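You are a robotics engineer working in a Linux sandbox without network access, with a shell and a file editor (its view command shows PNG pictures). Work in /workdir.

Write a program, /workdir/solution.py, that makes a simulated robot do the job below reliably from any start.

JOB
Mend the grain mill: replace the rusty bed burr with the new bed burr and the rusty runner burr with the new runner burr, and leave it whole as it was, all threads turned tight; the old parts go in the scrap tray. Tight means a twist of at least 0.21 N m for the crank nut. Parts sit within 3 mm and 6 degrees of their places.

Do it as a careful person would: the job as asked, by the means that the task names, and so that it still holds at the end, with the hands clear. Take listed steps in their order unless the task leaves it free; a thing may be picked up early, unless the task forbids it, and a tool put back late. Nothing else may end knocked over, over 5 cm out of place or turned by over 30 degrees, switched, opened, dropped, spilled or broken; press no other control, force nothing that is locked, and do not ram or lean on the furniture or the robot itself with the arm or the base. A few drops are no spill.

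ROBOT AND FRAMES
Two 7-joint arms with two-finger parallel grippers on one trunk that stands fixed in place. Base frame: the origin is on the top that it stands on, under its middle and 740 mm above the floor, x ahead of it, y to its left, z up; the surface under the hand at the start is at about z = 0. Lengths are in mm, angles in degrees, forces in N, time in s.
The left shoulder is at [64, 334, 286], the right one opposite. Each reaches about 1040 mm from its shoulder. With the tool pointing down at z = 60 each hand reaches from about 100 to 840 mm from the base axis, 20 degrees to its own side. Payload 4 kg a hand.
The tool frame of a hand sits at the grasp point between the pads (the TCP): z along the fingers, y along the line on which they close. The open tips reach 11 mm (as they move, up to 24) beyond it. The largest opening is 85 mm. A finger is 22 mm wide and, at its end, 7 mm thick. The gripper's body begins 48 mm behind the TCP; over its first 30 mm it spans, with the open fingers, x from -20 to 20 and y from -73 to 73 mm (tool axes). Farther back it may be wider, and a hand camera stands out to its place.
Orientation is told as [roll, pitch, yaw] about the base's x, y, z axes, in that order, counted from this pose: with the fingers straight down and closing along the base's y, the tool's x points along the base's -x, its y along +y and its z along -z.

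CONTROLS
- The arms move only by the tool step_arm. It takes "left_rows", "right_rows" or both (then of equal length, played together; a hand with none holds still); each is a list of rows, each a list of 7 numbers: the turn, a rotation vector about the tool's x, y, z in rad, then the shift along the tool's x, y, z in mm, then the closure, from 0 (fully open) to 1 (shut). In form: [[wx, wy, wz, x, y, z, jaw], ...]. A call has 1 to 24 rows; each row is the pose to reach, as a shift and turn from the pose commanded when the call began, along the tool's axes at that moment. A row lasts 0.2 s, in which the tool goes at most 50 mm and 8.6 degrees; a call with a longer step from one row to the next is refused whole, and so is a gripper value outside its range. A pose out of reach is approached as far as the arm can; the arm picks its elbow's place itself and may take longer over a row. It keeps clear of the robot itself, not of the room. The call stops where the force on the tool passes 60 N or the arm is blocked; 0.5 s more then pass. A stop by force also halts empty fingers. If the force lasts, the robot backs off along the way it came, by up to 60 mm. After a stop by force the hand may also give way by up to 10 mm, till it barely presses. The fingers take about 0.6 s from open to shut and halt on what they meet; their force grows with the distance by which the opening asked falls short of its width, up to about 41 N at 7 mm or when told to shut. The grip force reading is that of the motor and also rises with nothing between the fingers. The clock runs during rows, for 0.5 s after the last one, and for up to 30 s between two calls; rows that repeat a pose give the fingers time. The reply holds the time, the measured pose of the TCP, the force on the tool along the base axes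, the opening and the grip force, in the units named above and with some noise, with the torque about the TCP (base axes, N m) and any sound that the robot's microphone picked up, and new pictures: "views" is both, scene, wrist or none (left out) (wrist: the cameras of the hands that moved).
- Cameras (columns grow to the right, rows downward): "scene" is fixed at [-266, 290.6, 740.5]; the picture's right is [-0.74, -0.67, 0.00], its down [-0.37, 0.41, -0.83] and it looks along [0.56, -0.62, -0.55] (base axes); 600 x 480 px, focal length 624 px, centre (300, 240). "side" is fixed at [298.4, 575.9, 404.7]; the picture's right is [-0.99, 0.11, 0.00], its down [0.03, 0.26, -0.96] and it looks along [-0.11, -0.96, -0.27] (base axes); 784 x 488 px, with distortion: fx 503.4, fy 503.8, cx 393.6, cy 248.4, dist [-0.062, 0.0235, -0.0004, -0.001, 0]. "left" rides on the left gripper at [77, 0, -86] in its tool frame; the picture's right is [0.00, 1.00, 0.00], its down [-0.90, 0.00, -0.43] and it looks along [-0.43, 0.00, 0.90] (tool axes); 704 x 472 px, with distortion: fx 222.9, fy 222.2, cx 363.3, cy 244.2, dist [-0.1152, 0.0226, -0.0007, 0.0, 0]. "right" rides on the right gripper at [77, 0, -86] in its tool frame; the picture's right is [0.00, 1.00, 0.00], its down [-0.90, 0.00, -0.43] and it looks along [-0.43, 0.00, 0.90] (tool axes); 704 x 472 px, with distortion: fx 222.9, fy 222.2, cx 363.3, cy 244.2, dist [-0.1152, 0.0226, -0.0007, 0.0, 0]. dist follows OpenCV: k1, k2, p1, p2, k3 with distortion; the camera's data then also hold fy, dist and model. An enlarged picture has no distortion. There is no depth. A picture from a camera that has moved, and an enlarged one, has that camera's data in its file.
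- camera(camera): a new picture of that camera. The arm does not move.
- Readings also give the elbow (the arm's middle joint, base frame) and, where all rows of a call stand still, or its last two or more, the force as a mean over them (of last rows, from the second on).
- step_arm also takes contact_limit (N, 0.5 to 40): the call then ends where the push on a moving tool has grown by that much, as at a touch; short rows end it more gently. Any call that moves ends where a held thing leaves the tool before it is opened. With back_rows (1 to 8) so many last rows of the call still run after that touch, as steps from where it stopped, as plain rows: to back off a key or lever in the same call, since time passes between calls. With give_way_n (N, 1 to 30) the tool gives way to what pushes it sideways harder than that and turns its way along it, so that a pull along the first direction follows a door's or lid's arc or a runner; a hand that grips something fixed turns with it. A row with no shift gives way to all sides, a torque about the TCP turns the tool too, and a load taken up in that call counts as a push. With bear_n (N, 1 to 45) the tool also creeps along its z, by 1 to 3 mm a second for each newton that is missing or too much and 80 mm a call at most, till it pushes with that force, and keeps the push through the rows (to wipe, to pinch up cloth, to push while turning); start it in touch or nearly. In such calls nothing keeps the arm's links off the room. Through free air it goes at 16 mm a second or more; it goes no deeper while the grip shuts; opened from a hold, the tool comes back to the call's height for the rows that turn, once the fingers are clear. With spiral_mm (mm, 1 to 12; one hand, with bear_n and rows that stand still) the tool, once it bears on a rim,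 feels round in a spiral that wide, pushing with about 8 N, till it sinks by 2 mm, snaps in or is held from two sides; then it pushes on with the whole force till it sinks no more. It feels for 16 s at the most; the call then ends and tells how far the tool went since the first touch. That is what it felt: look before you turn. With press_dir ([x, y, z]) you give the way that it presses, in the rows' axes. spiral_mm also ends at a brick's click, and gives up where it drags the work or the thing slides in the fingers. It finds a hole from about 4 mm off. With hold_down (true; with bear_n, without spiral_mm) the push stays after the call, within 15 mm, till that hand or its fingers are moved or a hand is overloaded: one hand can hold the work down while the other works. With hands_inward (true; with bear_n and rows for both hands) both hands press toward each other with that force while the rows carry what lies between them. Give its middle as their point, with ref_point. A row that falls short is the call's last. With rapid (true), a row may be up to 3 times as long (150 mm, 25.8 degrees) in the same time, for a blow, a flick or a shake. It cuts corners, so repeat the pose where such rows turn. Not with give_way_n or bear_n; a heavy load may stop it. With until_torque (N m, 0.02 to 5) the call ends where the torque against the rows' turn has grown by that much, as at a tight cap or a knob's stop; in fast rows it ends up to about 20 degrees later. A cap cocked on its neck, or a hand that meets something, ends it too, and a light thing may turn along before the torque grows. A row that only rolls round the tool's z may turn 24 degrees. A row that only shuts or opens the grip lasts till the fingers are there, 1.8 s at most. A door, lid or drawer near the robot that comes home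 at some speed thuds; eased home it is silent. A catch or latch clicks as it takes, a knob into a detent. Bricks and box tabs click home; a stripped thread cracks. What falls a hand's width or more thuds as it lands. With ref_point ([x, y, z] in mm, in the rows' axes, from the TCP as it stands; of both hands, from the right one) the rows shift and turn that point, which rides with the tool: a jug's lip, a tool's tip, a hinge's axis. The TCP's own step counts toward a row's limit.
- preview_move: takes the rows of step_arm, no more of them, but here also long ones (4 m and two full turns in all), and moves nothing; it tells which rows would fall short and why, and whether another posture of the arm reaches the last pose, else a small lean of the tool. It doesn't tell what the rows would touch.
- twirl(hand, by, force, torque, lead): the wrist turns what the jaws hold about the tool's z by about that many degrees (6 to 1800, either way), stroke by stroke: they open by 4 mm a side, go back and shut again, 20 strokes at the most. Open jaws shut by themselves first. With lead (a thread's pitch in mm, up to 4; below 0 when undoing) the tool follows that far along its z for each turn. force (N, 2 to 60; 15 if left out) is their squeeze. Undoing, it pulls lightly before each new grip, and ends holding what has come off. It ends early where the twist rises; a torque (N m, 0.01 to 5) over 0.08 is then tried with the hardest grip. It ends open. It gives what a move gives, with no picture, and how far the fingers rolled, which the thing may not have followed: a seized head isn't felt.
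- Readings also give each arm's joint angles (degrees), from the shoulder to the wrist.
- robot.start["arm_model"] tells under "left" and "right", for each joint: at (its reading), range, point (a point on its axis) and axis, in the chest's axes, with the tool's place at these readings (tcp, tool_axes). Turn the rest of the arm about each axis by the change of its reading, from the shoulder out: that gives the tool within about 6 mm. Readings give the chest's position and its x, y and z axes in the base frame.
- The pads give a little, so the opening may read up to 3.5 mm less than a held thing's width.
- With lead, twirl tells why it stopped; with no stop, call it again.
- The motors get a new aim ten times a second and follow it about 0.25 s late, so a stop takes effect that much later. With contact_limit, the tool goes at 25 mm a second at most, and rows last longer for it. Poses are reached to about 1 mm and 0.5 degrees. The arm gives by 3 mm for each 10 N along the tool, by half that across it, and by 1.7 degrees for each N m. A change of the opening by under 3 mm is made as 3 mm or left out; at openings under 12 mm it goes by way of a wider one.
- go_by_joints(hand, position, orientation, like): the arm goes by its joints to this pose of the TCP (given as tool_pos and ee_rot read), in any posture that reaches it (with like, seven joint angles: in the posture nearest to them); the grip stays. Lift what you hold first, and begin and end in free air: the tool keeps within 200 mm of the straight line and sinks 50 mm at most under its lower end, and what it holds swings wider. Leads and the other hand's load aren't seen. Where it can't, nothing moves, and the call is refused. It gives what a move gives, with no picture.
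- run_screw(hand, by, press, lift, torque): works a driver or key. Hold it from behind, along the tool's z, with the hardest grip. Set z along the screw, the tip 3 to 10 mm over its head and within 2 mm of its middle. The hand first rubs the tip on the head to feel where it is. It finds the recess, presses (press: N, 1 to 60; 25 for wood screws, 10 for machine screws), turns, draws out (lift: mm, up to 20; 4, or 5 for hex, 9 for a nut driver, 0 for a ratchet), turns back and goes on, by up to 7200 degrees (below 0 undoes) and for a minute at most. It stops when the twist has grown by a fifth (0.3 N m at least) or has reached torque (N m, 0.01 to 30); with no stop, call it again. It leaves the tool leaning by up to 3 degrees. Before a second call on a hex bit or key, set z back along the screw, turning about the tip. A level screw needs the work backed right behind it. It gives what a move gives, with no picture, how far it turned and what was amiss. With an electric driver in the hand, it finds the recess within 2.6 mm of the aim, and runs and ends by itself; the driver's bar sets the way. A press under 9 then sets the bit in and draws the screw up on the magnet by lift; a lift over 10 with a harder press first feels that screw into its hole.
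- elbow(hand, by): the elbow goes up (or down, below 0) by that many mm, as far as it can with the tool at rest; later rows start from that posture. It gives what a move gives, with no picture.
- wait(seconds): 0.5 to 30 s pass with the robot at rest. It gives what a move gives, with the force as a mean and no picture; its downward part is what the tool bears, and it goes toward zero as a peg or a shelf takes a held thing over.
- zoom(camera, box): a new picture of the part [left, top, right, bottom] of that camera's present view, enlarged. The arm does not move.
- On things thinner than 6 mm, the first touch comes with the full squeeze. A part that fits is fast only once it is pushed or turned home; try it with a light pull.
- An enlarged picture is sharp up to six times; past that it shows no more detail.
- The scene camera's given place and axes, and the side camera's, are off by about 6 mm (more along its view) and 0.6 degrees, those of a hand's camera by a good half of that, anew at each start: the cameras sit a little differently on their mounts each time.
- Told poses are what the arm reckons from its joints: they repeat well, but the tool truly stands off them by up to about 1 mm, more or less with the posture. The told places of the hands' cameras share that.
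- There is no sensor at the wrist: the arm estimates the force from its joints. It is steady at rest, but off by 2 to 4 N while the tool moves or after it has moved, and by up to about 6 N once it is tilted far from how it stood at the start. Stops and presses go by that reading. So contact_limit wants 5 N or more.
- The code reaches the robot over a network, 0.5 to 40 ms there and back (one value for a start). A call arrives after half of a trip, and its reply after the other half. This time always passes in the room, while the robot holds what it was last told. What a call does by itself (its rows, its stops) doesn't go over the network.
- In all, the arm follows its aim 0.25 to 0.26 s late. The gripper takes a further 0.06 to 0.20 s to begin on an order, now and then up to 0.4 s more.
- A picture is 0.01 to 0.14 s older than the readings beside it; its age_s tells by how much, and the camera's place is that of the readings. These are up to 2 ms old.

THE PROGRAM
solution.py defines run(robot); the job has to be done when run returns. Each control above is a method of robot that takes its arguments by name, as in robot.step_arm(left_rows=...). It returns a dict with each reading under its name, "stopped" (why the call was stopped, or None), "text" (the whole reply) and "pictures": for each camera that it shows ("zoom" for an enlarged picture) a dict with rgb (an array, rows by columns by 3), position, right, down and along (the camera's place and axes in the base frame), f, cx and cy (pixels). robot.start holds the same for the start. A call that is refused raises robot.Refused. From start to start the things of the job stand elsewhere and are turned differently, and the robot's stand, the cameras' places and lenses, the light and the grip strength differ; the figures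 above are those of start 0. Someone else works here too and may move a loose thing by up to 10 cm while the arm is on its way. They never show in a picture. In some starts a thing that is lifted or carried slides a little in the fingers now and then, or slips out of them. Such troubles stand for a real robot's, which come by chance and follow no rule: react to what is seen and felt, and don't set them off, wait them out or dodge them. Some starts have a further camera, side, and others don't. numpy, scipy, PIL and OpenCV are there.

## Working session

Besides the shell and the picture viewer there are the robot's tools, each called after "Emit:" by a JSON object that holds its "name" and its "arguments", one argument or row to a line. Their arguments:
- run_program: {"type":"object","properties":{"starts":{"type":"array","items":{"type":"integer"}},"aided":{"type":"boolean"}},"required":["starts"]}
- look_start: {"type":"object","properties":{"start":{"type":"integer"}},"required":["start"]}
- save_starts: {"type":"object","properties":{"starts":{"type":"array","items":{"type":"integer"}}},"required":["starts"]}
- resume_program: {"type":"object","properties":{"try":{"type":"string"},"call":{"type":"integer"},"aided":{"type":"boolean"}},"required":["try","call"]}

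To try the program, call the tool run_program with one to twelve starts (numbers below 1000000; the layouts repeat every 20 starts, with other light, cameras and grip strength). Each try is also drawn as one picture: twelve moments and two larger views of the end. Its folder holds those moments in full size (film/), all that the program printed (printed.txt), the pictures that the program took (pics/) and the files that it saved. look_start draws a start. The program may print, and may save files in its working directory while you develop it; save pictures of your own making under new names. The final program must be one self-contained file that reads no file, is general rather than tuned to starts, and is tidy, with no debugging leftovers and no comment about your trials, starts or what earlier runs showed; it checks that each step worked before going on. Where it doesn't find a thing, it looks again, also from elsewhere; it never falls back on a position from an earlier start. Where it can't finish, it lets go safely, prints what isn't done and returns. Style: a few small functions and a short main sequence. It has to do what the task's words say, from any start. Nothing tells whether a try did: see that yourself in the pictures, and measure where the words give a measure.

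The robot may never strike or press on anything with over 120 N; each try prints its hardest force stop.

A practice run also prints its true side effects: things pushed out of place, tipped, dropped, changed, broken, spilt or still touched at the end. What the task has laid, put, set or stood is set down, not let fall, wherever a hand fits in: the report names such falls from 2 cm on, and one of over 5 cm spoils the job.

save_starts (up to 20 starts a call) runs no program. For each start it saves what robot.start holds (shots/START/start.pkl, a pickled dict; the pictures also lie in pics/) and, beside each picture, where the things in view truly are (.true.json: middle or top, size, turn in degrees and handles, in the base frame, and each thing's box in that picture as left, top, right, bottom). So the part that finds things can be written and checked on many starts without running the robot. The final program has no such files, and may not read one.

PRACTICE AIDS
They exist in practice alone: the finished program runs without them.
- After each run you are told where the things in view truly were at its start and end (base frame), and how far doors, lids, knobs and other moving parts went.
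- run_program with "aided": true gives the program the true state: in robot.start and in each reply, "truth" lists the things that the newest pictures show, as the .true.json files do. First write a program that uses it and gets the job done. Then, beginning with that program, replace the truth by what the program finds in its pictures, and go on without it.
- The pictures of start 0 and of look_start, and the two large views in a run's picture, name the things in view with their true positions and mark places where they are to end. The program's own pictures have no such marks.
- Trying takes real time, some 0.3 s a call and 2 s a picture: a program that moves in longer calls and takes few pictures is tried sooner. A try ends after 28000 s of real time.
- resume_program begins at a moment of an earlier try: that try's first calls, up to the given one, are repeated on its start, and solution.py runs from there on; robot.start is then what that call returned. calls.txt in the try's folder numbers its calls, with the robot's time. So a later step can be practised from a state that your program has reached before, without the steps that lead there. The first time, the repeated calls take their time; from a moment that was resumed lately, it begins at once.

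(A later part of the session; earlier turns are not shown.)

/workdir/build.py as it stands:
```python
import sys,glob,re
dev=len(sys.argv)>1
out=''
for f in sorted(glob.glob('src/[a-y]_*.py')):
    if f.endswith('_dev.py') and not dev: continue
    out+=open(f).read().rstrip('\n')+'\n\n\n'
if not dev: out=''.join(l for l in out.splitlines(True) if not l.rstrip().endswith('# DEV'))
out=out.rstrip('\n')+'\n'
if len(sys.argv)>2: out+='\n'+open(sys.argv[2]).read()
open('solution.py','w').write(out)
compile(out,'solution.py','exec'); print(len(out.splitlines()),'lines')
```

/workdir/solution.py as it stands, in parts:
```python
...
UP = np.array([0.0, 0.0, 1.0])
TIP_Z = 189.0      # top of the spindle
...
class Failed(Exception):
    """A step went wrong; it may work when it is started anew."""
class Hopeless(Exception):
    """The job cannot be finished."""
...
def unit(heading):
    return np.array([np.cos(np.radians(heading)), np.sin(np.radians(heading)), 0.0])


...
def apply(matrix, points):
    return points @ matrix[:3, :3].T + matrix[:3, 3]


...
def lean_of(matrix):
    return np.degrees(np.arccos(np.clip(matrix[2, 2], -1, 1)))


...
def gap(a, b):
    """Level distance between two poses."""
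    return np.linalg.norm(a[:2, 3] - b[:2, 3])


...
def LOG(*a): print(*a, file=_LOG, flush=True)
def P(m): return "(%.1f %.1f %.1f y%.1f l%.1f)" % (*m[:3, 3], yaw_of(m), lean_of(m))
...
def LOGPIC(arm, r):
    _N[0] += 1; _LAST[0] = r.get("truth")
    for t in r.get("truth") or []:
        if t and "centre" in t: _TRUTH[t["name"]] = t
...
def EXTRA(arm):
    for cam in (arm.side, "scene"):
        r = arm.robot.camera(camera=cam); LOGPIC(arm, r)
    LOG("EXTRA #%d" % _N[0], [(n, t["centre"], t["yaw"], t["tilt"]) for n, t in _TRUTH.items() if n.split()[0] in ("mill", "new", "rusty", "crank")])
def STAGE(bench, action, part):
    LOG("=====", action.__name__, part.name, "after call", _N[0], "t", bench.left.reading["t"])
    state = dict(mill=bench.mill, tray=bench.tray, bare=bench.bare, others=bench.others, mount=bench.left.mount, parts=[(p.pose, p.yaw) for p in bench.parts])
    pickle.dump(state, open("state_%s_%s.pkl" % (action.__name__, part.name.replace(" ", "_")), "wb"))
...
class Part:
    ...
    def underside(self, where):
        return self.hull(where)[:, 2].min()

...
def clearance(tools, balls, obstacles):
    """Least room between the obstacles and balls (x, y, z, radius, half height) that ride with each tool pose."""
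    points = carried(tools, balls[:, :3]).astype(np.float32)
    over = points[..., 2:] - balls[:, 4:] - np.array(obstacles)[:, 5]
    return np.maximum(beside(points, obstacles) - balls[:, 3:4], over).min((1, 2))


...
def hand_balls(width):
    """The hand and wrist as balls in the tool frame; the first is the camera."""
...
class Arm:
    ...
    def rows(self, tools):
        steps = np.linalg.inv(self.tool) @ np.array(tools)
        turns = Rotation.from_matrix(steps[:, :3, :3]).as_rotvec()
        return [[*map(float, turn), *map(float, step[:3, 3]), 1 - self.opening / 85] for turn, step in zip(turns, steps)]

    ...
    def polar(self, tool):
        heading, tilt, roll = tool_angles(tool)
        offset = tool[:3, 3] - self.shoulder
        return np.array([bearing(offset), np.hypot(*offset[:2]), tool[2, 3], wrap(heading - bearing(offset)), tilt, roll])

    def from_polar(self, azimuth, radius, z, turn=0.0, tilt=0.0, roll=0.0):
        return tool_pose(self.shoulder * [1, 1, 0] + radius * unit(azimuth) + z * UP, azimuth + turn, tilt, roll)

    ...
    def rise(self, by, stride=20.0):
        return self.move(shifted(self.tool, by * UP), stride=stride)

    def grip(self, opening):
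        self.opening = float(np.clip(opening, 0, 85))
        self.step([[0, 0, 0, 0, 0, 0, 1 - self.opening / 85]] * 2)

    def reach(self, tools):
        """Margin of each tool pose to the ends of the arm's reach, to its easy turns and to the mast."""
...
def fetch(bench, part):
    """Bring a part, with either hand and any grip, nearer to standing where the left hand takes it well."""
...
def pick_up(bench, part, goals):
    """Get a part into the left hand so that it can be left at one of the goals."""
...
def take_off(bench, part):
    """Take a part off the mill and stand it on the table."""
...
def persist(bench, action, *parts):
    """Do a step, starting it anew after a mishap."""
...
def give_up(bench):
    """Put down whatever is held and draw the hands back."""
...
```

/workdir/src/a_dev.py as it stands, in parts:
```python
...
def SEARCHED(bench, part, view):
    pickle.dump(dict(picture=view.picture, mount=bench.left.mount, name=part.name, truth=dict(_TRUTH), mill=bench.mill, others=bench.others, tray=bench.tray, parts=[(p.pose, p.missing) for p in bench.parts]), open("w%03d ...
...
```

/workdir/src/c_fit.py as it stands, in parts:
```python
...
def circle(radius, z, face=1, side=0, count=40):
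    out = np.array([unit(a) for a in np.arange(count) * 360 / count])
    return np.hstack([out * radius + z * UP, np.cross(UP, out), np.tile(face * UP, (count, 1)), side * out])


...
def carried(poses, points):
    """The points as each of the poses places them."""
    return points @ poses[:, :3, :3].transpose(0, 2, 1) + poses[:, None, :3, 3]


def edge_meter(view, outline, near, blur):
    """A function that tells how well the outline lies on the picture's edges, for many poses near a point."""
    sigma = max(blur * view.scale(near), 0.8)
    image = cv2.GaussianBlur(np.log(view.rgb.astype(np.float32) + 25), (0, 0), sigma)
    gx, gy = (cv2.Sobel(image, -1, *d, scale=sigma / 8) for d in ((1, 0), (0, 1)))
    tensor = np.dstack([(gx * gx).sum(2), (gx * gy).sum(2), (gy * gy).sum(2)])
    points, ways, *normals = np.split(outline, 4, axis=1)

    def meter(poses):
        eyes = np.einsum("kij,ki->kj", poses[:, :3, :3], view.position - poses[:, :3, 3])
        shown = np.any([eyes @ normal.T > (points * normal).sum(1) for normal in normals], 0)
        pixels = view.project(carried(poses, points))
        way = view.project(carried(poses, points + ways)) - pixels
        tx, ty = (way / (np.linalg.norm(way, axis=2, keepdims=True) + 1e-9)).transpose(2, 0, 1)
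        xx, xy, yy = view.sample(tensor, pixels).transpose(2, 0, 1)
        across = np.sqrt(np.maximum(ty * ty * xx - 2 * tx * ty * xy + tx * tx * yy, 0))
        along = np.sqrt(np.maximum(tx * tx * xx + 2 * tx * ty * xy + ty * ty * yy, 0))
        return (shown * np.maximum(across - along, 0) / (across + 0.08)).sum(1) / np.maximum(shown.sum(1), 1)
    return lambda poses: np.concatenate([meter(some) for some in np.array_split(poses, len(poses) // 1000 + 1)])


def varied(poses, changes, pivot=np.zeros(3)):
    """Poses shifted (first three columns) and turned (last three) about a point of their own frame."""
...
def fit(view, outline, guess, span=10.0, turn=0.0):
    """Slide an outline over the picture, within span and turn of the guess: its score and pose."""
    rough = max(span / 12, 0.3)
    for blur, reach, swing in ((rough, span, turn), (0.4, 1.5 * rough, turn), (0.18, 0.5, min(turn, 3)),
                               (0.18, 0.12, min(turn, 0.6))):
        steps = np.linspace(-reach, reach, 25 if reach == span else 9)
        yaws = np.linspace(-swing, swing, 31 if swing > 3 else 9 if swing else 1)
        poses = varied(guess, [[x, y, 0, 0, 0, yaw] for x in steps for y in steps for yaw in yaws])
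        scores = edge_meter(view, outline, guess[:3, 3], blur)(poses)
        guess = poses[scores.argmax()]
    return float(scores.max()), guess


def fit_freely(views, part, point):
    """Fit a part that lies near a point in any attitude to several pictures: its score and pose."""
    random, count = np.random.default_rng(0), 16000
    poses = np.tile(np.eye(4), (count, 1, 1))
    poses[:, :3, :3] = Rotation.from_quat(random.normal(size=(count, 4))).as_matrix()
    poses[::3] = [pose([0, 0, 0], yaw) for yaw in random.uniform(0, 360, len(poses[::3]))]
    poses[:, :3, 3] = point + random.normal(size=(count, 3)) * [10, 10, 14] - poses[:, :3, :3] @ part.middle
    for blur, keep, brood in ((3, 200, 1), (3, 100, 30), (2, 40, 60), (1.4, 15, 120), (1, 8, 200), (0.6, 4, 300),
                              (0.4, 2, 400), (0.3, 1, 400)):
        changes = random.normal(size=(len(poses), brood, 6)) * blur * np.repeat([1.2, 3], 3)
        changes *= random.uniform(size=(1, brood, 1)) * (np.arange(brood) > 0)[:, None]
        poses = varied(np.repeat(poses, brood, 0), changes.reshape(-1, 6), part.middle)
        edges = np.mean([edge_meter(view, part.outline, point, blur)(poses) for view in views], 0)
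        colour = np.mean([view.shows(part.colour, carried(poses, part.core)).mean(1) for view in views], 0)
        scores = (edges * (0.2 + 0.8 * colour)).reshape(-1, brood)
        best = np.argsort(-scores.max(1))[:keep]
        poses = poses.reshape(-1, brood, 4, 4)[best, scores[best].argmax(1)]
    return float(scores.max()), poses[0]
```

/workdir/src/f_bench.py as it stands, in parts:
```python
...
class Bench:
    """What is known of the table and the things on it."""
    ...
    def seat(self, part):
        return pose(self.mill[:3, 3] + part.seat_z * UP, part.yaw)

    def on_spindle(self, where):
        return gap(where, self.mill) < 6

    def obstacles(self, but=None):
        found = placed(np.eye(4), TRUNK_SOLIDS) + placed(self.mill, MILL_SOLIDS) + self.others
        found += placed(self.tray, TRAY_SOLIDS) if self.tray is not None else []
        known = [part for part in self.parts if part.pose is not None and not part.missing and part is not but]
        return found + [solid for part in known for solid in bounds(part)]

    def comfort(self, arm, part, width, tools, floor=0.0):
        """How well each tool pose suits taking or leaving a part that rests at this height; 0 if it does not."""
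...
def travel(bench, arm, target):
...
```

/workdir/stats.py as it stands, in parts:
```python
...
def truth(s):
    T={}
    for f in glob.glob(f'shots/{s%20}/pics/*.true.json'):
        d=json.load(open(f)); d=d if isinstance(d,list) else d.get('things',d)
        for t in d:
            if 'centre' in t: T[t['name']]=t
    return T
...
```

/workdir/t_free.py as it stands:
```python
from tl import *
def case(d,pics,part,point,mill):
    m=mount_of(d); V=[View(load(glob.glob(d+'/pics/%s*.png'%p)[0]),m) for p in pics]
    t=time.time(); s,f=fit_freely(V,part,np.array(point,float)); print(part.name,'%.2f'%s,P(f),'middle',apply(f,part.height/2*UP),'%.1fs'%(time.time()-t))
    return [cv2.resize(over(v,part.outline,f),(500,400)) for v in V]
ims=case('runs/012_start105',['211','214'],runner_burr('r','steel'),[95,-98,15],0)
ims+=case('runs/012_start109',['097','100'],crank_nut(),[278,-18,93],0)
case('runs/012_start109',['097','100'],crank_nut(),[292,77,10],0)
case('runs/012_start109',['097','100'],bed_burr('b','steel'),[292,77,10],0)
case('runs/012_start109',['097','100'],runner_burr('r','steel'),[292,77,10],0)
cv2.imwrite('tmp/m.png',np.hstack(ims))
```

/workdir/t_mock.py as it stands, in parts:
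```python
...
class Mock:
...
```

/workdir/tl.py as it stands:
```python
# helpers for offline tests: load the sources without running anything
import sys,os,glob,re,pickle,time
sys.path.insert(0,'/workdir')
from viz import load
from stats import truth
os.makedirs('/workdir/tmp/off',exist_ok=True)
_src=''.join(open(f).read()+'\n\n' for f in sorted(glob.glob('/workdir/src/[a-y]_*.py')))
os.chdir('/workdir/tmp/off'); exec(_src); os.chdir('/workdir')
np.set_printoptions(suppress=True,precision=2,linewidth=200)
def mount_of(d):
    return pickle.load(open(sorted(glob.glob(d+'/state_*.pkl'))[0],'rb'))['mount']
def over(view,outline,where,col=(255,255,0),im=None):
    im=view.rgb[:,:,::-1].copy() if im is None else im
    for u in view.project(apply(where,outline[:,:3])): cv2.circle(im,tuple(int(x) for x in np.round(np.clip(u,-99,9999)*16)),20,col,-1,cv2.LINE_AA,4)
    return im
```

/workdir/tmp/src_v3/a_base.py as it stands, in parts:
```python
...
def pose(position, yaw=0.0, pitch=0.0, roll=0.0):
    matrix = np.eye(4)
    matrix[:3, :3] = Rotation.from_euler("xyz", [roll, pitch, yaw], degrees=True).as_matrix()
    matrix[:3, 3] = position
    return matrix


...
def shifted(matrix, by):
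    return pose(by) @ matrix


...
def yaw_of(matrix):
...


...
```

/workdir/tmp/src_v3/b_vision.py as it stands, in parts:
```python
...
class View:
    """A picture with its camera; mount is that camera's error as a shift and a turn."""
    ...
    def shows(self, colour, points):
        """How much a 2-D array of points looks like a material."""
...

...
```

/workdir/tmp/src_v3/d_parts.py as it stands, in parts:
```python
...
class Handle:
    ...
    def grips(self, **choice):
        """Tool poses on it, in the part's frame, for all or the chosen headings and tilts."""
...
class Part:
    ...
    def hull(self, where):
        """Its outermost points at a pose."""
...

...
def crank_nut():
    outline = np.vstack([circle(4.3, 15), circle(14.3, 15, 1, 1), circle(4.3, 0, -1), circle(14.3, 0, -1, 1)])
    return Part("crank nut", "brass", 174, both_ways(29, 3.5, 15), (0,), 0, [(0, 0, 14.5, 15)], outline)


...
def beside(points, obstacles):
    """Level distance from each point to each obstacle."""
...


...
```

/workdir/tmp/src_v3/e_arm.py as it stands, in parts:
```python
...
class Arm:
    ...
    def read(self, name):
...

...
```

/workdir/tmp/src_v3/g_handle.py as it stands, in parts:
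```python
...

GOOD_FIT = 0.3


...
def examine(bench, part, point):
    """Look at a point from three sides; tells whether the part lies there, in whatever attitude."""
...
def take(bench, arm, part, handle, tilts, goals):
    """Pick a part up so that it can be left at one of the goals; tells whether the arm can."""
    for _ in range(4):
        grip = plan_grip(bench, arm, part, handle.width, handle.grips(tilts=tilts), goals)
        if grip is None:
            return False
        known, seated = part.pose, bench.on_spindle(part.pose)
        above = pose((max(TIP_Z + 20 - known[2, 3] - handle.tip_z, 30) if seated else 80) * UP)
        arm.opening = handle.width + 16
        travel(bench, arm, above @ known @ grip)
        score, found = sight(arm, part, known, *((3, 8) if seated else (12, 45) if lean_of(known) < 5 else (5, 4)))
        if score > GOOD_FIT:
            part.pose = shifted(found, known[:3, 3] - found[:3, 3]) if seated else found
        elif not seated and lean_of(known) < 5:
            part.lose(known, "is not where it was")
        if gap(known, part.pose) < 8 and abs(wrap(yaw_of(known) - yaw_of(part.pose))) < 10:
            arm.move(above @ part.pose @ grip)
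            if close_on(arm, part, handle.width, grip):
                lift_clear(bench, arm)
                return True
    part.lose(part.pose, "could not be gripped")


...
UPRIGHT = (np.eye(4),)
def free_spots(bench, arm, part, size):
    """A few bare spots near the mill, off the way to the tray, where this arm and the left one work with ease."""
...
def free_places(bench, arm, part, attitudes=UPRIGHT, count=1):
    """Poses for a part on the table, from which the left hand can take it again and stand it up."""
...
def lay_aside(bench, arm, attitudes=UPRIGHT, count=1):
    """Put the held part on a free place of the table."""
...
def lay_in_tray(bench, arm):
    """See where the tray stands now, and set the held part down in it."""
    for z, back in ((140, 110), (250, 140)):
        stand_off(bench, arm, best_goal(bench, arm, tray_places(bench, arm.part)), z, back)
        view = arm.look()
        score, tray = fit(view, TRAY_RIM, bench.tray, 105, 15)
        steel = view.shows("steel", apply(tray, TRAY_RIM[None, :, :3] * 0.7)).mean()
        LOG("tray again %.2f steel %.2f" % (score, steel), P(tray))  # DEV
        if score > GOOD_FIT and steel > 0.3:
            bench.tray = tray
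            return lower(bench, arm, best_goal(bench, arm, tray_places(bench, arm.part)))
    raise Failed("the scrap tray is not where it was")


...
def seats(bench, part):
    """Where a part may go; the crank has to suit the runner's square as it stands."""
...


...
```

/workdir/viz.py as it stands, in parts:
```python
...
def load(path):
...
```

```bash
cd /workdir; for d in runs/012_start10[3459] runs/008_start7; do echo == $d; cat $d/printed.txt | head -12 | cut -c1-200; grep -n -B5 -i "left the tool\|slipped\|leaves" $d/log.txt | grep -v "pic #" | sed 's/ F \[.*\] Tz [^ ]*//; s/ q \[[^]]*\]//' | cut -c1-190; done
```

```text
== runs/012_start103
the new bed burr slipped out of the fingers
the hopper slipped out of the fingers
the mill is mended
t 664.2
243-sight new bed burr 0.67 (649.2 310.3 0.0 y160.7 l0.0) TRUE (650.0 310.0 0.0 y70 l0)
245-  #164 [1661] t350.3 l step_ 1  p [643.3, 312.5, 104.3] r [0.1, 26.7, 160.6] w 74.1 gf 0.1  
246-  #165 [1675] t354.2 l step_ 17 contact_limit=8 p [643.4, 312.1, 23.5] r [0.1, 27.4, 160.5] w 74.1 gf 0.0  
247-  #166 [1680] t355.5 l step_ 2  p [643.1, 312.1, 23.3] r [0.1, 27.3, 160.5] w 58.1 gf 34.2  
248:  #167 [1685] t356.7 l step_ 2  p [643.4, 311.7, 53.4] r [0.1, 27.3, 160.5] w 48.0 gf 0.0 stopped in row 2 (left hand): the held thing left the tool; the commanded pose is now the  
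249:LOST the new bed burr slipped out of the fingers
--
333-sight hopper 0.56 (410.1 219.8 0.0 y-80.0 l0.0) TRUE (411.0 219.0 0.5 y-81 l0)
335-  #225 [2113] t455.7 l step_ 1  p [409.8, 219.6, 158.3] r [0.1, -0.1, 129.8] w 73.3 gf 0.0  
336-  #226 [2124] t459.6 l step_ 17 contact_limit=8 p [410.1, 219.9, 77.5] r [-0.1, 0.0, 129.8] w 73.3 gf 0.1  
337-  #227 [2130] t460.9 l step_ 2  p [410.0, 219.6, 78.8] r [-0.2, 0.1, 129.8] w 56.9 gf 34.5  
338:  #228 [2134] t462.0 l step_ 2  p [410.2, 219.0, 108.3] r [-0.2, 0.1, 129.8] w 47.2 gf 0.1 stopped in row 2 (left hand): the held thing left the tool; the commanded pose is now the  
339:LOST the hopper slipped out of the fingers
== runs/012_start104
the rusty bed burr slipped out of the fingers
the rusty bed burr cannot be taken as it must; not done: scrap rusty bed burr, mount new bed burr, mount new runner burr, mount hopper, mount crank, mount crank nut
t 475.4
241-  #163 [1719] t351.8 l step_ 1  p [559.5, 128.9, 100.9] r [0.4, 0.2, 180.0] w 73.9 gf 0.1  
242-  #164 [1732] t355.6 l step_ 16 contact_limit=8 p [559.5, 130.1, 20.6] r [-0.1, 0.0, 179.5] w 73.9 gf 0.1  
243-  #165 [1737] t356.7 l step_ 2  p [560.1, 129.9, 20.7] r [-0.1, 0.0, 179.5] w 57.9 gf 32.2  
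244-  #166 [1741] t357.6 l step_ 2  p [559.6, 129.5, 50.5] r [-0.1, 0.0, 179.5] w 57.9 gf 31.3  
245-travel room 20 via []
246:  #167 [1749] t359.2 l step_ 4  p [517.4, 130.3, 131.1] r [-0.4, 0.3, 180.0] w 48.0 gf 0.1 stopped in row 4 (left hand): the held thing left the tool; the commanded pose is now the  
247:LOST the rusty bed burr slipped out of the fingers
== runs/012_start105
the new runner burr slipped out of the fingers
the new runner burr was not found; not done: mount new runner burr, mount hopper, mount crank, mount crank nut
t 423.2
249-  #166 [1995] t355.8 l step_ 1  p [39.1, -118.4, 133.6] r [0.0, 20.0, 6.6] w 36.1 gf 0.2  
250-  #167 [2009] t359.5 l step_ 16 contact_limit=8 p [40.1, -118.2, 53.5] r [0.0, 20.1, 6.6] w 36.1 gf 0.0  
251-  #168 [2016] t360.8 l step_ 2  p [40.2, -118.1, 53.5] r [-0.1, 20.0, 6.6] w 20.7 gf 42.5  
252-  #169 [2020] t361.7 l step_ 2  p [40.4, -118.4, 84.5] r [-0.1, 20.1, 6.6] w 18.8 gf 1.7  
253-travel room 20 via [174, 273]
254:  #170 [2031] t364.0 l step_ 22  p [70.0, -126.6, 199.3] r [0.1, 19.9, 35.3] w 9.5 gf 0.1 stopped in row 10 (left hand): the held thing left the tool; the commanded pose is now the heard
255:LOST the new runner burr slipped out of the fingers
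== runs/012_start109
the crank nut slipped out of the fingers
the crank nut is not on the spindle
the crank nut was not found; not done: unscrew crank nut, take_off crank nut, take_off crank, take_off hopper, scrap rusty runner burr, scrap rusty bed burr, mount new bed burr, mount new runner burr,
t 220.2
88-  #66 [876] t175.7 l step_ 9  p [239.7, -80.4, 209.3] r [-0.1, -0.1, -146.2] w 28.9 gf 32.3  
89-rise 7.50
90-  #67 [882] t176.8 l step_ 3  p [239.7, -79.9, 213.0] r [0.0, -0.2, -146.2] w 28.9 gf 31.9  
91-pull -2.9
92-  #68 [887] t177.6 l step_ 1  p [240.7, -79.0, 226.6] r [0.0, 0.0, -146.2] w 20.1 gf 0.1  
93:LOST the crank nut slipped out of the fingers
== runs/008_start7
the crank slipped out of the fingers
the crank is out of reach; not done: mount crank, mount crank nut
t 470.2
371-  #260 [2047] t452.3 l step_ 1  p [201.4, 66.0, 26.7] r [-0.4, 0.1, 50.7] w 46.0 gf 0.2  
372-  #261 [2050] t453.1 l step_ 1  p [202.3, 65.1, 25.8] r [0.1, 0.1, 50.7] w 46.0 gf 0.1  
373-  #262 [2057] t454.4 l step_ 2  p [202.4, 65.1, 25.7] r [0.1, 0.1, 50.2] w 30.0 gf 37.4  
374-  #263 [2063] t455.4 l step_ 2  p [202.0, 65.0, 55.9] r [0.1, 0.0, 50.2] w 30.0 gf 38.2  
375-travel room 18 via [146, 315]
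376:  #264 [2075] t457.5 l step_ 15  p [226.2, -29.7, 241.8] r [0.4, 0.0, 77.7] w 19.9 gf 0.1 stopped in row 9 (left hand): the held thing left the tool; the commanded pose is now the  
377:LOST the crank slipped out of the fingers
```

```bash
cd /workdir; python3 - <<'E'
s=open('src/c_fit.py').read()
s=s.replace('''def edge_meter(view, outline, near, blur):
    """A function that tells how well the outline lies on the picture's edges, for many poses near a point."""''','''def edge_meter(view, outline, near, blur):
    """A function that tells, for many poses near a point, how well the outline lies on edges and how much of it shows."""''')
s=s.replace('''        return (shown * np.maximum(across - along, 0) / (across + 0.08)).sum(1) / np.maximum(shown.sum(1), 1)
    return lambda poses: np.concatenate([meter(some) for some in np.array_split(poses, len(poses) // 1000 + 1)])
''','''        match = (shown * np.maximum(across - along, 0) / (across + 0.08)).sum(1) / np.maximum(shown.sum(1), 1)
        return match, shown.mean(1)
    return lambda poses: np.hstack([meter(some) for some in np.array_split(poses, len(poses) // 1000 + 1)])
''')
s=s.replace("scores = edge_meter(view, outline, guess[:3, 3], blur)(poses)\n","scores = edge_meter(view, outline, guess[:3, 3], blur)(poses)[0]\n")
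old=s[s.index('def fit_freely'):]
new='''def fit_freely(views, part, point):
    """Fit a part that lies near a point in any attitude to several pictures: its score and pose."""
    random, count = np.random.default_rng(0), 18000
    poses = np.tile(np.eye(4), (count, 1, 1))
    poses[:, :3, :3] = Rotation.from_quat(random.normal(size=(count, 4))).as_matrix()
    poses[::3] = [pose([0, 0, 0], yaw) for yaw in random.uniform(0, 360, len(poses[::3]))]
    poses[:, :3, 3] = point + random.normal(size=(count, 3)) * [9, 9, 12] - poses[:, :3, :3] @ part.middle
    for blur, keep, brood in ((3, 300, 1), (3, 150, 25), (2, 60, 40), (1.4, 25, 80), (1, 12, 150), (0.6, 6, 250),
                              (0.4, 3, 400), (0.3, 1, 400)):
        changes = random.normal(size=(len(poses), brood, 6)) * blur * np.repeat([1.2, 3], 3)
        changes *= random.uniform(size=(1, brood, 1)) * (np.arange(brood) > 0)[:, None]
        poses = varied(np.repeat(poses, brood, 0), changes.reshape(-1, 6), part.middle)
        edges, shown = np.mean([edge_meter(view, part.outline, point, blur)(poses) for view in views], 0)
        colour = np.mean([view.shows(part.colour, carried(poses, part.core)).mean(1) for view in views], 0)
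        sunk = np.maximum(-carried(poses, part.outline[::4, :3])[..., 2].min(1) - 2 * blur, 0)
        scores = edges * (0.2 + 0.8 * colour) - sunk / 50
        worth = ((scores - 0.05) * np.sqrt(shown)).reshape(-1, brood)
        best = np.argsort(-worth.max(1))[:keep]
        best = best * brood + worth[best].argmax(1)
        poses = poses[best]
    return float(scores[best[0]]), poses[0]
'''
s=s.replace(old,new); open('src/c_fit.py','w').write(s)
s=open('src/d_parts.py').read()
s=s.replace("outline = np.vstack([circle(4.3, 15), circle(14.3, 15, 1, 1), circle(4.3, 0, -1), circle(14.3, 0, -1, 1)])","outline = np.vstack([circle(4.3, 15), circle(14.3, 15), circle(4.3, 0, -1), circle(14.3, 0, -1)])")
open('src/d_parts.py','w').write(s)
s=open('src/g_handle.py').read()
s=s.replace("GOOD_FIT = 0.3\n","GOOD_FIT = 0.25\n").replace("if score > GOOD_FIT and steel > 0.3:","if score > 0.3 and steel > 0.3:")
open('src/g_handle.py','w').write(s)
E
python3 t_free.py
```

```text
r 0.43 (101.0 -103.9 7.3 y118.2 l18.4) middle [  90.34 -102.8    39.54] 9.0s
crank nut 0.54 (271.6 -21.9 80.9 y-154.8 l1.8) middle [271.65 -22.14  88.35] 8.5s
crank nut 0.11 (306.0 46.6 27.5 y-5.2 l76.9) middle [302.22  52.86  29.22] 8.0s
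b 0.35 (293.9 77.4 0.2 y179.8 l2.0) middle [293.84  77.18   6.21] 8.4s
r 0.44 (294.2 77.6 -0.5 y-3.2 l0.5) middle [293.95  77.64  33.46] 8.1s
```

```bash
cd /workdir; python3 - <<'E'
import pickle,numpy as np
from stats import truth
for k in range(20):
    s=pickle.load(open(f'shots/{k}/start.pkl','rb')); T=truth(k)
    print(k,s['left_tool_pos'],T['mill hopper']['centre'][:2],T.get('new bed burr',{}).get('centre'),T.get('new runner burr',{}).get('centre'), np.round(s['arm_model']['left']['point'][0]))
E
head -3 runs/012_start103/log.txt | cut -c1-200; python3 -c "
import json;print(json.load(open('runs/012_start103/pics/000_left.json'))); print(json.load(open('shots/3/pics/000_left.json')))"
```

```text
0 [371.7, -59.4, 445.1] [190.0, -180.0] [305.0, -182.0, 6.0] [311.0, -84.0, 34.0] [  60.  330. -128.]
1 [370.6, -64.9, 408.8] [290.0, -130.0] [157.0, 74.0, 6.0] [339.0, 32.0, 34.0] [  60.  330. -128.]
2 [376.1, -3.0, 447.1] [240.0, -180.0] [104.0, -111.0, 6.0] [355.0, -53.0, 34.0] [  60.  330. -128.]
3 [340.8, 158.8, 443.5] [340.0, 70.0] [152.0, 208.0, 6.0] [320.0, 261.0, 34.0] [  60.  330. -128.]
4 [456.9, -51.5, 375.0] [190.0, -130.0] [9.0, -130.0, 6.0] [237.0, 37.0, 34.0] [  60.  330. -128.]
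5 [459.2, -20.5, 395.6] [190.0, -180.0] [214.0, -25.0, 6.0] [33.0, -121.0, 34.0] [  60.  330. -128.]
6 [456.7, -53.8, 373.4] [140.0, -80.0] [43.0, -205.0, 6.0] [234.0, -192.0, 34.0] [  60.  330. -128.]
7 [452.9, -78.3, 388.1] [240.0, -130.0] [209.0, 154.0, 6.0] [363.0, -14.0, 34.0] [  60.  330. -128.]
8 [375.7, 22.2, 456.4] [140.0, -30.0] [69.0, 142.0, 6.0] [262.0, 114.0, 34.0] [  60.  330. -128.]
9 [459.3, -28.1, 421.1] [240.0, -80.0] [156.0, 249.0, 6.0] [292.0, 77.0, 34.0] [  60.  330. -128.]
10 [375.2, -27.8, 452.1] [240.0, -180.0] [301.0, -46.0, 6.0] [237.0, 106.0, 34.0] [  60.  330. -128.]
11 [326.6, 186.7, 442.0] [340.0, 70.0] [163.0, 293.0, 6.0] [409.0, 211.0, 34.0] [  60.  330. -128.]
12 [459.7, -2.2, 388.0] [290.0, -130.0] [154.0, 90.0, 6.0] [373.0, 27.0, 34.0] [  60.  330. -128.]
13 [459.1, -24.2, 427.5] [190.0, -80.0] [106.0, 87.0, 6.0] [274.0, 69.0, 34.0] [  60.  330. -128.]
14 [454.5, 69.6, 431.3] [240.0, -30.0] [249.0, 198.0, 6.0] [369.0, 132.0, 34.0] [  60.  330. -128.]
15 [454.7, -67.9, 380.3] [240.0, -130.0] [238.0, 116.0, 6.0] [157.0, 26.0, 34.0] [  60.  330. -128.]
16 [451.9, 301.6, 375.7] [340.0, 70.0] [180.0, 225.0, 6.0] [441.0, 264.0, 34.0] [  60.  330. -128.]
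17 [459.5, -17.3, 382.1] [240.0, -130.0] [207.0, 81.0, 6.0] [103.0, -22.0, 34.0] [  60.  330. -128.]
18 [456.4, -55.1, 395.4] [290.0, -130.0] [174.0, 11.0, 6.0] [388.0, 31.0, 34.0] [  60.  330. -128.]
19 [358.5, 114.1, 387.7] [340.0, -30.0] [282.0, 278.0, 6.0] [215.0, 111.0, 34.0] [  60.  330. -128.]
  #1 [21] t7.8 r go_by 0  p [34.0, -628.5, 450.4] r [-0.2, -0.1, 85.3] F [-1.6, 0.4, 1.3] Tz -0.19 w 85.0 gf 0.1 q [-92, -1, 2, 81, 0, 99, 0]  
  #2 [44] t15.9 l go_by 0  p [258.0, 132.1, 420.5] r [-0.2, 0.1, 134.8] F [-1.4, -0.7, 0.0] Tz 0.18 w 85.0 gf 0.0 q [37, -4, -7, 89, 0, 94, 1]  
mill 0.82 (340.0 72.5 0.0 y0.0 l0.0)
{'position': [268.2, 148.8, 529.9], 'right': [0.0003, 1.0, -0.0002], 'down': [0.9035, -0.0002, 0.4286], 'along': [0.4286, -0.0003, -0.9035], 'f': 222.9, 'cx': 363.3, 'cy': 244.2, 'fy': 222.2, 'dist': [-0.1152, 0.0226, -0.0007, 0.0, 0], 'model': 'radial', 'age_s': 0.05}
{'position': [262.9, 159.4, 529.2], 'right': [0.0019, 1.0, -0.0004], 'down': [0.9014, -0.0016, 0.433], 'along': [0.433, -0.0011, -0.9014], 'f': 222.9, 'cx': 363.3, 'cy': 244.2, 'fy': 222.2, 'dist': [-0.1152, 0.0226, -0.0007, 0.0, 0], 'model': 'radial', 'age_s': 0.029}
```

```bash
cd /workdir; python3 - <<'E'
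s=open('src/f_bench.py').read()
s=s.replace("        return gap(where, self.mill) < 6\n","        return gap(where, self.mill) < 6 and lean_of(where) < 7\n")
open('src/f_bench.py','w').write(s)
s=open('src/g_handle.py').read()
s=s.replace('''        above = pose((max(TIP_Z + 20 - known[2, 3] - handle.tip_z, 30) if seated else 80) * UP)
''','''        across, height = (known @ grip)[:3, 1], max(TIP_Z + 20 - known[2, 3] - handle.tip_z, 30) if seated else 80
        above = pose(height * (UP - across[2] * across))
''')
open('src/g_handle.py','w').write(s)
from stats import truth
L={k:(truth(k)['mill hopper']['centre'][:2]+truth(k)['new bed burr']['centre'][:2]) for k in range(20)}
open('tmp/layouts.txt','w').write('LAYOUTS=%r\n'%L)
E
cat tmp/layouts.txt > tmp/h_drop.py; cat >> tmp/h_drop.py <<'E'
import random, traceback
TIME_LIMIT = 1000.0
_F = dict(rows=None, armed=None); _rng = random.Random(0)
def TNAME(part): return {"hopper": "mill hopper", "crank": "mill crank"}.get(part.name, part.name)
_lift, _step, _search, _settled = lift_clear, Arm.step, search, settled
def lift_clear(bench, arm):
    if _F["armed"] is arm.part:
        where = arm.tool @ arm.hold
        _F["rows"] = _rng.randint(2, 12) + (int(max(TIP_Z - where[2, 3], 0) / 20) if bench.on_spindle(where) else 0); _F["armed"] = None
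    _lift(bench, arm)
def step(self, rows, **options):
    if self.part and _F["rows"] is not None:
        n = _F["rows"]; _F["rows"] -= len(rows)
        if n < len(rows):
            _F["rows"] = None; rows = [list(r) for r in rows[:n + 3]]
            for r in rows[n:]: r[6] = max(1 - (self.width + 14) / 85, 0)
            LOG("DROP", self.part.name, "row", n)
    elif not self.part: _F["rows"] = None
    return _step(self, rows, **options)
Arm.step = step
def settled(bench, part, where):
    where = _settled(bench, part, where); t = _TRUTH.get(TNAME(part))
    if len(part.handles) == 2 and t and t["tilt"] > 150 and lean_of(where) < 30 and "rusty" not in part.name:
        LOG("FLIPPED by truth"); where = where @ part.handles[1].foot
    return where
def off_truth(part):
    t = _TRUTH.get(TNAME(part))
    middle = apply(part.pose, np.array([41.0 * (part.name == "crank"), 0, part.height / 2]))
    lean = lean_of(part.pose); dl = abs(lean - t["tilt"])
    if len(part.handles) == 2: dl = min(dl, abs(180 - lean - t["tilt"]))
    return np.linalg.norm(middle - t["centre"]), dl
def search(bench, part):
    LOGPIC(bench.left, bench.left.robot.camera(camera="scene"))
    try: _search(bench, part)
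    except Hopeless as e: LOG("SEARCH", e)
    t = _TRUTH.get(TNAME(part))
    if not part.missing and max(off_truth(part)) < 8:
        LOG("FOUND", part.name, "err %.1f lean err %.1f" % off_truth(part), t); return
    LOG("WRONG", part.name, part.missing, P(part.pose), t)
    if t["centre"][2] > -20:
        part.missing = True; c = np.array(t["centre"], float)
        if part.name == "crank": c -= 41 * unit(t["yaw"])
        examine(bench, part, c + [_rng.uniform(-6, 6) for _ in range(3)])
        if not part.missing and max(off_truth(part)) < 8:
            LOG("FOUND with help", part.name, "err %.1f lean err %.1f" % off_truth(part)); return
    part.missing = True; bench.others.append((*t["centre"][:2], 0, 0, 60, t["centre"][2] + 45, 0))
    raise Hopeless("lost " + part.name)
def tumble(bench, part):
    if getattr(part, "tumbled", False): return take_off(bench, part)
    arm = bench.left; handle = part.handles[2 if part is bench.crank else 0]
    if not take(bench, arm, part, handle, (45, 54), free_places(bench, arm, part, UPRIGHT, 3)):
        fetch(bench, part); raise Failed("fetched first")
    spot = free_spots(bench, arm, part, 70)[0]; az, r = arm.polar(pose(spot))[:2]
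    tilt = -65 if len(part.handles) == 2 else _rng.choice([-30, -50, -65])
    tools = np.array([arm.from_polar(az, r, 170, turn, tilt) for turn in range(-100, 101, 10)])
    tool = tools[np.minimum(arm.reach(tools), clearance(pose(-60 * UP) @ tools, hand_balls(85), bench.obstacles(part))).argmax()]
    travel(bench, arm, tool)
    b = hand_balls(85); low = (apply(arm.tool, b[:, :3])[:, 2] - b[:, 3]).min()
    arm.rise(-min(part.underside(arm.tool @ arm.hold) - 25, low - 15))
    part.tumbled = True; LOG("TUMBLE", part.name, P(arm.tool @ arm.hold)); arm.opening = 85.0; arm.grip(85)
def near_by(bench, part):
    pick_up(bench, part, seats(bench, part)); lay_aside(bench, bench.left)
def run(robot):
    b = bench = Bench(Arm(robot, "left"), Arm(robot, "right"))
    persist(bench, survey)
    me = np.r_[b.mill[:2, 3], b.new_bed.pose[:2, 3]]; K = min(LAYOUTS, key=lambda k: np.linalg.norm(me - LAYOUTS[k])); _rng.seed(K); LOG("LAYOUT", K)
    job = [(take_off, b.nut), (take_off, b.crank), (take_off, b.hopper), (scrap, b.old_runner), (scrap, b.old_bed),
           (mount, b.new_bed), (mount, b.new_runner), (mount, b.hopper), (mount, b.crank), (fasten, b.nut)]
    T = lambda p: (tumble, p); O = lambda p: (take_off, p)
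    steps = {6: [(near_by, b.new_bed), T(b.new_bed), T(b.new_runner), O(b.nut), T(b.nut)],
             8: [(near_by, b.new_bed), T(b.new_runner), O(b.nut), T(b.nut), T(b.new_bed)],
             11: [(near_by, b.new_bed), T(b.new_bed), O(b.nut), O(b.crank), T(b.crank), T(b.nut)],
             1: [T(b.new_runner), O(b.nut), O(b.crank), O(b.hopper), T(b.hopper), T(b.crank)],
             15: [O(b.nut), T(b.nut), O(b.crank), T(b.crank), O(b.hopper), T(b.hopper)]}.get(K, job)
    drops = {3: (0, 1, 2, 3, 4), 4: (5, 6, 7), 5: (1, 3, 5, 7), 9: (2, 4, 6, 8), 12: (7, 8, 9), 17: (0, 1, 2, 3, 4), 19: (5, 6, 8, 9)}.get(K, ())
    for k, (action, part) in enumerate(steps):
        STAGE(bench, action, part); _F["armed"] = part if k in drops else None
        try:
            persist(bench, action, part); print("ok", action.__name__, part.name, bench.left.reading["t"])
        except (Hopeless, robot.Refused) as e:
            print("FAILED", action.__name__, part.name, e); LOG("FAILED", action.__name__, part.name, e)
            give_up(bench); t = _TRUTH.get(TNAME(part))
            if "time" in str(e) or action in (mount, fasten) or np.hypot(*(t["centre"][:2] - b.mill[:2, 3])) < 50: break
        except Exception:
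            print(traceback.format_exc()); LOG(traceback.format_exc()); break
        bench.left.refused.clear()
    EXTRA(bench.left)
E
python3 build.py dev tmp/h_drop.py; python3 -m pyflakes solution.py 2>&1 | head
```

```text
1558 lines
python3.13: No module named pyflakes
```

```bash
cd /workdir; python3 - <<'E'
s=open('t_mock.py').read()
head,tail=s.split("for K in [int(a)")
extra='''
# ---- drops
import random as _r
PIC=ST[0]['pictures']['left']; REAL={}
Mock.camera=lambda s,camera:{}
def _look(s):
    moved=s.tool@np.linalg.inv(s.start_tool); lens=s.robot.start['pictures'][s.side]
    v=View({**lens,**{k:moved[:3,:3]@lens[k] for k in('right','down','along')},'position':apply(moved,np.array(lens['position']))}); 
    v.shows=lambda c,p:np.ones(p.shape[:2],np.float32); return v
Arm.look=_look; Arm.zoom=lambda s,*a:_look(s)
EXAMINED=SEARCHED=lambda *a:None
_lose=Part.lose
def lose(part,where,how):
    b=BENCH[0]; p=where[:3,3]*[1,1,0]; R=np.eye(4)
    if lean_of(where)>40: R=pose([0,0,0],_r.uniform(0,360),{'crank nut':180,'new bed burr':180,'new runner burr':109,'hopper':98,'crank':0}.get(part.name,0),90*(part.name=='crank'))
    if b.on_spindle(where) and where[2,3]<185: W=b.seat(part)
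    else:
        for k in range(999):
            q=p+np.array([_r.gauss(0,5+k),_r.gauss(0,5+k),0]); W=shifted(R,q-part.underside(R)*UP)
            if beside(part.hull(W),b.obstacles(part)).min()>3: break
    REAL[part.name]=W; _TRUTH[TNAME(part)]=dict(centre=apply(W,np.array([41.*(part.name=='crank'),0,part.height/2])),tilt=lean_of(W),yaw=yaw_of(W)); LOG('LANDS',P(W))
    _lose(part,where,how)
Part.lose=lose
_lp=likely_place; _match=match
def likely_place(bench,part,views,tried):
    _lp(bench,part,views,tried); return 1,apply(REAL[part.name],part.middle)
fit_freely=lambda views,part,point:(float(np.linalg.norm(apply(REAL[part.name],part.middle)-point)<40),REAL[part.name])
_sv=survey; BENCH=[None]
def survey(b): BENCH[0]=b; _sv(b)
'''
open('t_mockdrop.py','w').write(head+extra+'''for K in [int(a) for a in sys.argv[1:]]:
    _LOG=open(f'log{K}.txt','w'); t=time.time(); r=Mock(K); print('=====',K); run(r); _LOG.close(); print('   %.0fs'%(time.time()-t))
''')
E
(python3 t_mockdrop.py 6 11 15 3 > tmp/m1.txt 2>&1 & python3 t_mockdrop.py 8 1 4 9 12 > tmp/m2.txt 2>&1; wait); cat tmp/m1.txt tmp/m2.txt | cut -c1-200
```

```text
===== 6
the new bed burr cannot be taken as it must
the new bed burr cannot be taken as it must
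the new bed burr cannot be taken as it must
the new bed burr cannot be taken as it must
the new bed burr cannot be taken as it must
the new bed burr cannot be taken as it must
the new bed burr cannot be taken as it must
FAILED near_by new bed burr it keeps going wrong
Traceback (most recent call last):
  File "<string>", line 1550, in run
  File "<string>", line 1436, in persist
Hopeless: it keeps going wrong

During handling of the above exception, another exception occurred:

Traceback (most recent call last):
  File "/workdir/t_mockdrop.py", line 86, in <module>
    _LOG=open(f'log{K}.txt','w'); t=time.time(); r=Mock(K); print('=====',K); run(r); _LOG.close(); print('   %.0fs'%(time.time()-t))
                                                                              ~~~^^^
  File "<string>", line 1554, in run
TypeError: 'NoneType' object is not subscriptable
===== 8
the new bed burr cannot be taken as it must
the new bed burr cannot be taken as it must
the new bed burr cannot be taken as it must
the new bed burr cannot be taken as it must
the new bed burr cannot be taken as it must
the new bed burr cannot be taken as it must
the new bed burr cannot be taken as it must
FAILED near_by new bed burr it keeps going wrong
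Traceback (most recent call last):
  File "<string>", line 1550, in run
  File "<string>", line 1436, in persist
Hopeless: it keeps going wrong

During handling of the above exception, another exception occurred:

Traceback (most recent call last):
  File "/workdir/t_mockdrop.py", line 86, in <module>
    _LOG=open(f'log{K}.txt','w'); t=time.time(); r=Mock(K); print('=====',K); run(r); _LOG.close(); print('   %.0fs'%(time.time()-t))
                                                                              ~~~^^^
  File "<string>", line 1554, in run
TypeError: 'NoneType' object is not subscriptable
```

```bash
cd /workdir; sed -i 's/    pick_up(bench, part, seats(bench, part)); lay_aside(bench, bench.left)/    fetch(bench, part)/; s/give_up(bench); t = _TRUTH.get(TNAME(part))/give_up(bench); t = _TRUTH.get(TNAME(part)) or dict(centre=part.pose[:3, 3])/' tmp/h_drop.py; python3 build.py dev tmp/h_drop.py
(python3 t_mockdrop.py 6 11 15 3 > tmp/m1.txt 2>&1 & python3 t_mockdrop.py 8 1 4 9 12 > tmp/m2.txt 2>&1; wait); cat tmp/m1.txt tmp/m2.txt | cut -c1-200
```

```text
1558 lines
===== 6
ok near_by new bed burr 36.59999999999997
the new bed burr slipped in the fingers
ok tumble new bed burr 114.40000000000082
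the new runner burr slipped in the fingers
ok tumble new runner burr 202.69999999999771
ok take_off crank nut 314.91428571428264
the crank nut slipped in the fingers
ok tumble crank nut 397.61428571427905
   74s
===== 11
ok near_by new bed burr 26.99999999999995
the new bed burr slipped in the fingers
ok tumble new bed burr 107.70000000000076
ok take_off crank nut 223.01428571428355
ok take_off crank 241.81428571428276
the crank slipped in the fingers
the crank is out of reach
the crank is out of reach
the crank is out of reach
the crank is out of reach
the crank is out of reach
the crank is out of reach
FAILED tumble crank it keeps going wrong
fetched first
the crank nut slipped in the fingers
ok tumble crank nut 422.4142857142753
   74s
===== 15
ok take_off crank nut 123.11428571428623
the crank nut slipped in the fingers
ok tumble crank nut 213.91428571428247
ok take_off crank 234.41428571428162
the crank slipped in the fingers
the crank is out of reach
the crank is out of reach
the crank is out of reach
the crank is out of reach
the crank is out of reach
the crank is out of reach
FAILED tumble crank it keeps going wrong
ok take_off hopper 296.71428571427913
the hopper slipped in the fingers
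ok tumble hopper 376.7142857142757
   46s
===== 3
the crank nut slipped in the fingers
ok take_off crank nut 148.3142857142854
the crank slipped in the fingers
ok take_off crank 183.11428571428388
the hopper slipped in the fingers
ok take_off hopper 220.31428571428222
the rusty runner burr slipped in the fingers
ok scrap rusty runner burr 282.91428571427946
the rusty bed burr slipped in the fingers
ok scrap rusty bed burr 345.7142857142767
ok mount new bed burr 397.5142857142744
ok mount new runner burr 418.9142857142735
ok mount hopper 441.4142857142725
ok mount crank 460.4142857142717
ok fasten crank nut 584.6590298083526
   11s
===== 8
ok near_by new bed burr 39.7
the new runner burr slipped in the fingers
ok tumble new runner burr 106.80000000000074
ok take_off crank nut 223.51428571428355
the crank nut slipped in the fingers
ok tumble crank nut 303.3142857142801
the new bed burr slipped in the fingers
ok tumble new bed burr 383.4142857142767
   63s
===== 1
the new runner burr slipped in the fingers
ok tumble new runner burr 66.50000000000031
ok take_off crank nut 181.61428571428468
ok take_off crank 199.01428571428397
ok take_off hopper 217.6142857142832
the hopper slipped in the fingers
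ok tumble hopper 299.91428571427963
the crank slipped in the fingers
ok tumble crank 375.5142857142764
   14s
===== 4
ok take_off crank nut 120.01428571428617
ok take_off crank 138.21428571428584
ok take_off hopper 157.41428571428503
ok scrap rusty runner burr 177.0142857142842
ok scrap rusty bed burr 197.51428571428335
the new bed burr slipped in the fingers
ok mount new bed burr 285.31428571427926
the new runner burr slipped in the fingers
ok mount new runner burr 344.81428571427665
the hopper slipped in the fingers
ok mount hopper 399.7142857142743
ok mount crank 419.51428571427346
ok fasten crank nut 540.2968679044122
   21s
===== 9
ok take_off crank nut 122.91428571428622
ok take_off crank 143.01428571428568
the hopper slipped in the fingers
ok take_off hopper 183.91428571428384
ok scrap rusty runner burr 203.91428571428298
the rusty bed burr slipped in the fingers
ok scrap rusty bed burr 292.6142857142791
ok mount new bed burr 345.6142857142768
the new runner burr slipped in the fingers
ok mount new runner burr 406.1142857142741
ok mount hopper 427.2142857142732
the crank slipped in the fingers
ok mount crank 490.11428571427047
ok fasten crank nut 612.1247317587024
   21s
===== 12
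ok take_off crank nut 120.4142857142862
ok take_off crank 139.5142857142858
ok take_off hopper 158.514285714285
ok scrap rusty runner burr 176.91428571428423
ok scrap rusty bed burr 197.41428571428338
ok mount new bed burr 222.4142857142823
ok mount new runner burr 243.0142857142814
the hopper slipped in the fingers
ok mount hopper 307.1142857142786
the crank slipped in the fingers
ok mount crank 364.0142857142761
the crank nut slipped in the fingers
ok fasten crank nut 528.9651438543015
   10s
```

```bash
cd /workdir; grep -n -A22 "tumble crank$" tmp/mock/log15.txt | cut -c1-160; grep -n -B8 -m1 "MISHAP the crank is out" tmp/mock/log15.txt | cut -c1-160
```

```text
87:===== tumble crank
88-plan crank left grips 22 pairs 209
89-try 47.7 [-10. 511.  39.  40.  45.   0.] [-10. 511.  39.  40.  45.   0.]
90-preview 4 every row is in reach
91-preview 4 every row is in reach
92-travel room 20 reach 3 via [116]
93-travel room 20 reach 3 via [159]
94-TUMBLE crank (461.7 247.7 105.3 y-25.5 l75.0)
95-LANDS (488.1 206.4 15.0 y155.8 l90.0)
96-MISHAP the crank slipped in the fingers
97-try 47.0 [-12. 370. 250.   0.   0.   0.]
98-preview 3 every row is in reach
99-travel room 20 reach 3 via []
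100-try 45.3 [-26. 285. 250. -70.   0.   0.]
101-preview 4 every row is in reach
102-travel room 20 reach 3 via []
103-likely crank 1.00 [491. 212.  15.] TRUE (496.3 224.7 -5.0 y156 l90)
104-try 47.0 [-15. 406. 250.   0.   0.   0.]
105-preview 4 every row is in reach
106-travel room 20 reach 3 via []
107-try 45.7 [-28. 320. 250. -72.   0.   0.]
108-preview 4 every row is in reach
109-travel room 20 reach 3 via []
107-try 45.7 [-28. 320. 250. -72.   0.   0.]
108-preview 4 every row is in reach
109-travel room 20 reach 3 via []
110-try 45.5 [ -2. 320. 250.  72.   0.   0.]
111-preview 7 every row is in reach
112-travel room 20 reach 3 via []
113-FOUND crank err 0.0 lean err 0.0 {'centre': array([458.88153273, 241.4850407 ,  15.        ]), 'tilt': np.float64(90.0), 'yaw': np.float64(155.7684777504817
114-travel room 20 reach 3 via []
115:MISHAP the crank is out of reach
```

```bash
cd /workdir; cat > tmp/t1.py <<'E'
from tl import *
class R: start=pickle.load(open('shots/15/start.pkl','rb'))
b=Bench(Arm(R,'left'),Arm(R,'right')); b.mill=pose([240,-130,0]); p=b.crank; p.pose=pose([488,206,15],155.8,0,90)
h=p.handles[2]; g=h.grips(); tools=p.pose@g; arm=b.left
print(p.underside(p.pose))
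balls=hand_balls(h.width+16); low=(carried(tools,balls[:,:3])[...,2]-balls[:,3]).min(1)
r=arm.reach(tools); room=clearance(tools,balls,b.obstacles(p))
for k in np.argsort(-np.minimum(r,25*low))[:8]: print(np.round(arm.polar(tools[k])),r[k],low[k],room[k],arm.reach(pose(110*UP)@tools[k:k+1]))
print(b.comfort(arm,p,h.width,tools,p.underside(p.pose)).max())
E
PYTHONPATH=. python3 tmp/t1.py
```

```text
Traceback (most recent call last):
  File "/workdir/tmp/t1.py", line 1, in <module>
    from tl import *
  File "/workdir/tl.py", line 4, in <module>
    from viz import load
  File "/workdir/viz.py", line 1, in <module>
    import json, cv2, numpy as np
ModuleNotFoundError: No module named 'cv2'
```

```bash
cd /workdir; cp tmp/t1.py t_tmp.py; python3 t_tmp.py
```

```text
3.552713678800501e-15
[ -9. 367.  30.  70. -27.  11.] 38.97162499694829 1.9555561748371701 258.0524597167969 [38.97]
[ -8. 370.  27.  74. -45.   0.] 38.48490568237955 4.903017106576758 276.6076354980469 [38.48]
[ -9. 370.  29.  74. -36.   0.] 36.66686114227022 5.282281484388026 272.8589782714844 [36.67]
[ -9. 366.  31.  72. -18.  11.] 35.19904265182751 3.0992087625295213 252.88821411132812 [35.2]
[ -8. 367.  29.  67. -35.  12.] 42.209392314758574 1.375238389944478 263.26995849609375 [42.21]
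[ -9. 369.  30.  75. -27.   0.] 34.36709128766181 5.871551606518647 268.7712097167969 [34.37]
[ -9. 368.  31.  75. -18.   0.] 31.544197176243372 7.032846878813459 264.5613098144531 [31.54]
[ -9. 372.  29.  82. -35. -12.] 31.40967352971802 1.3752383899444922 283.66204833984375 [31.41]
36.841379515237364
```

```bash
cd /workdir; cat tmp/h_drop.py > tmp/h2.py; cat >> tmp/h2.py <<'E'
_pg=plan_grip
def plan_grip(bench,arm,part,width,grips,goals):
    t=bench.comfort(arm,part,width,part.pose@grips,part.underside(part.pose))
    LOG('PG',part.name,P(part.pose),width,len(grips),len(goals),(t>0).sum(),part.underside(part.pose))
    return _pg(bench,arm,part,width,grips,goals)
E
python3 build.py dev tmp/h2.py; python3 t_mockdrop.py 15 >/dev/null; grep -B14 -m1 "MISHAP the crank is out" tmp/mock/log15.txt | cut -c1-160
```

```text
1563 lines
```

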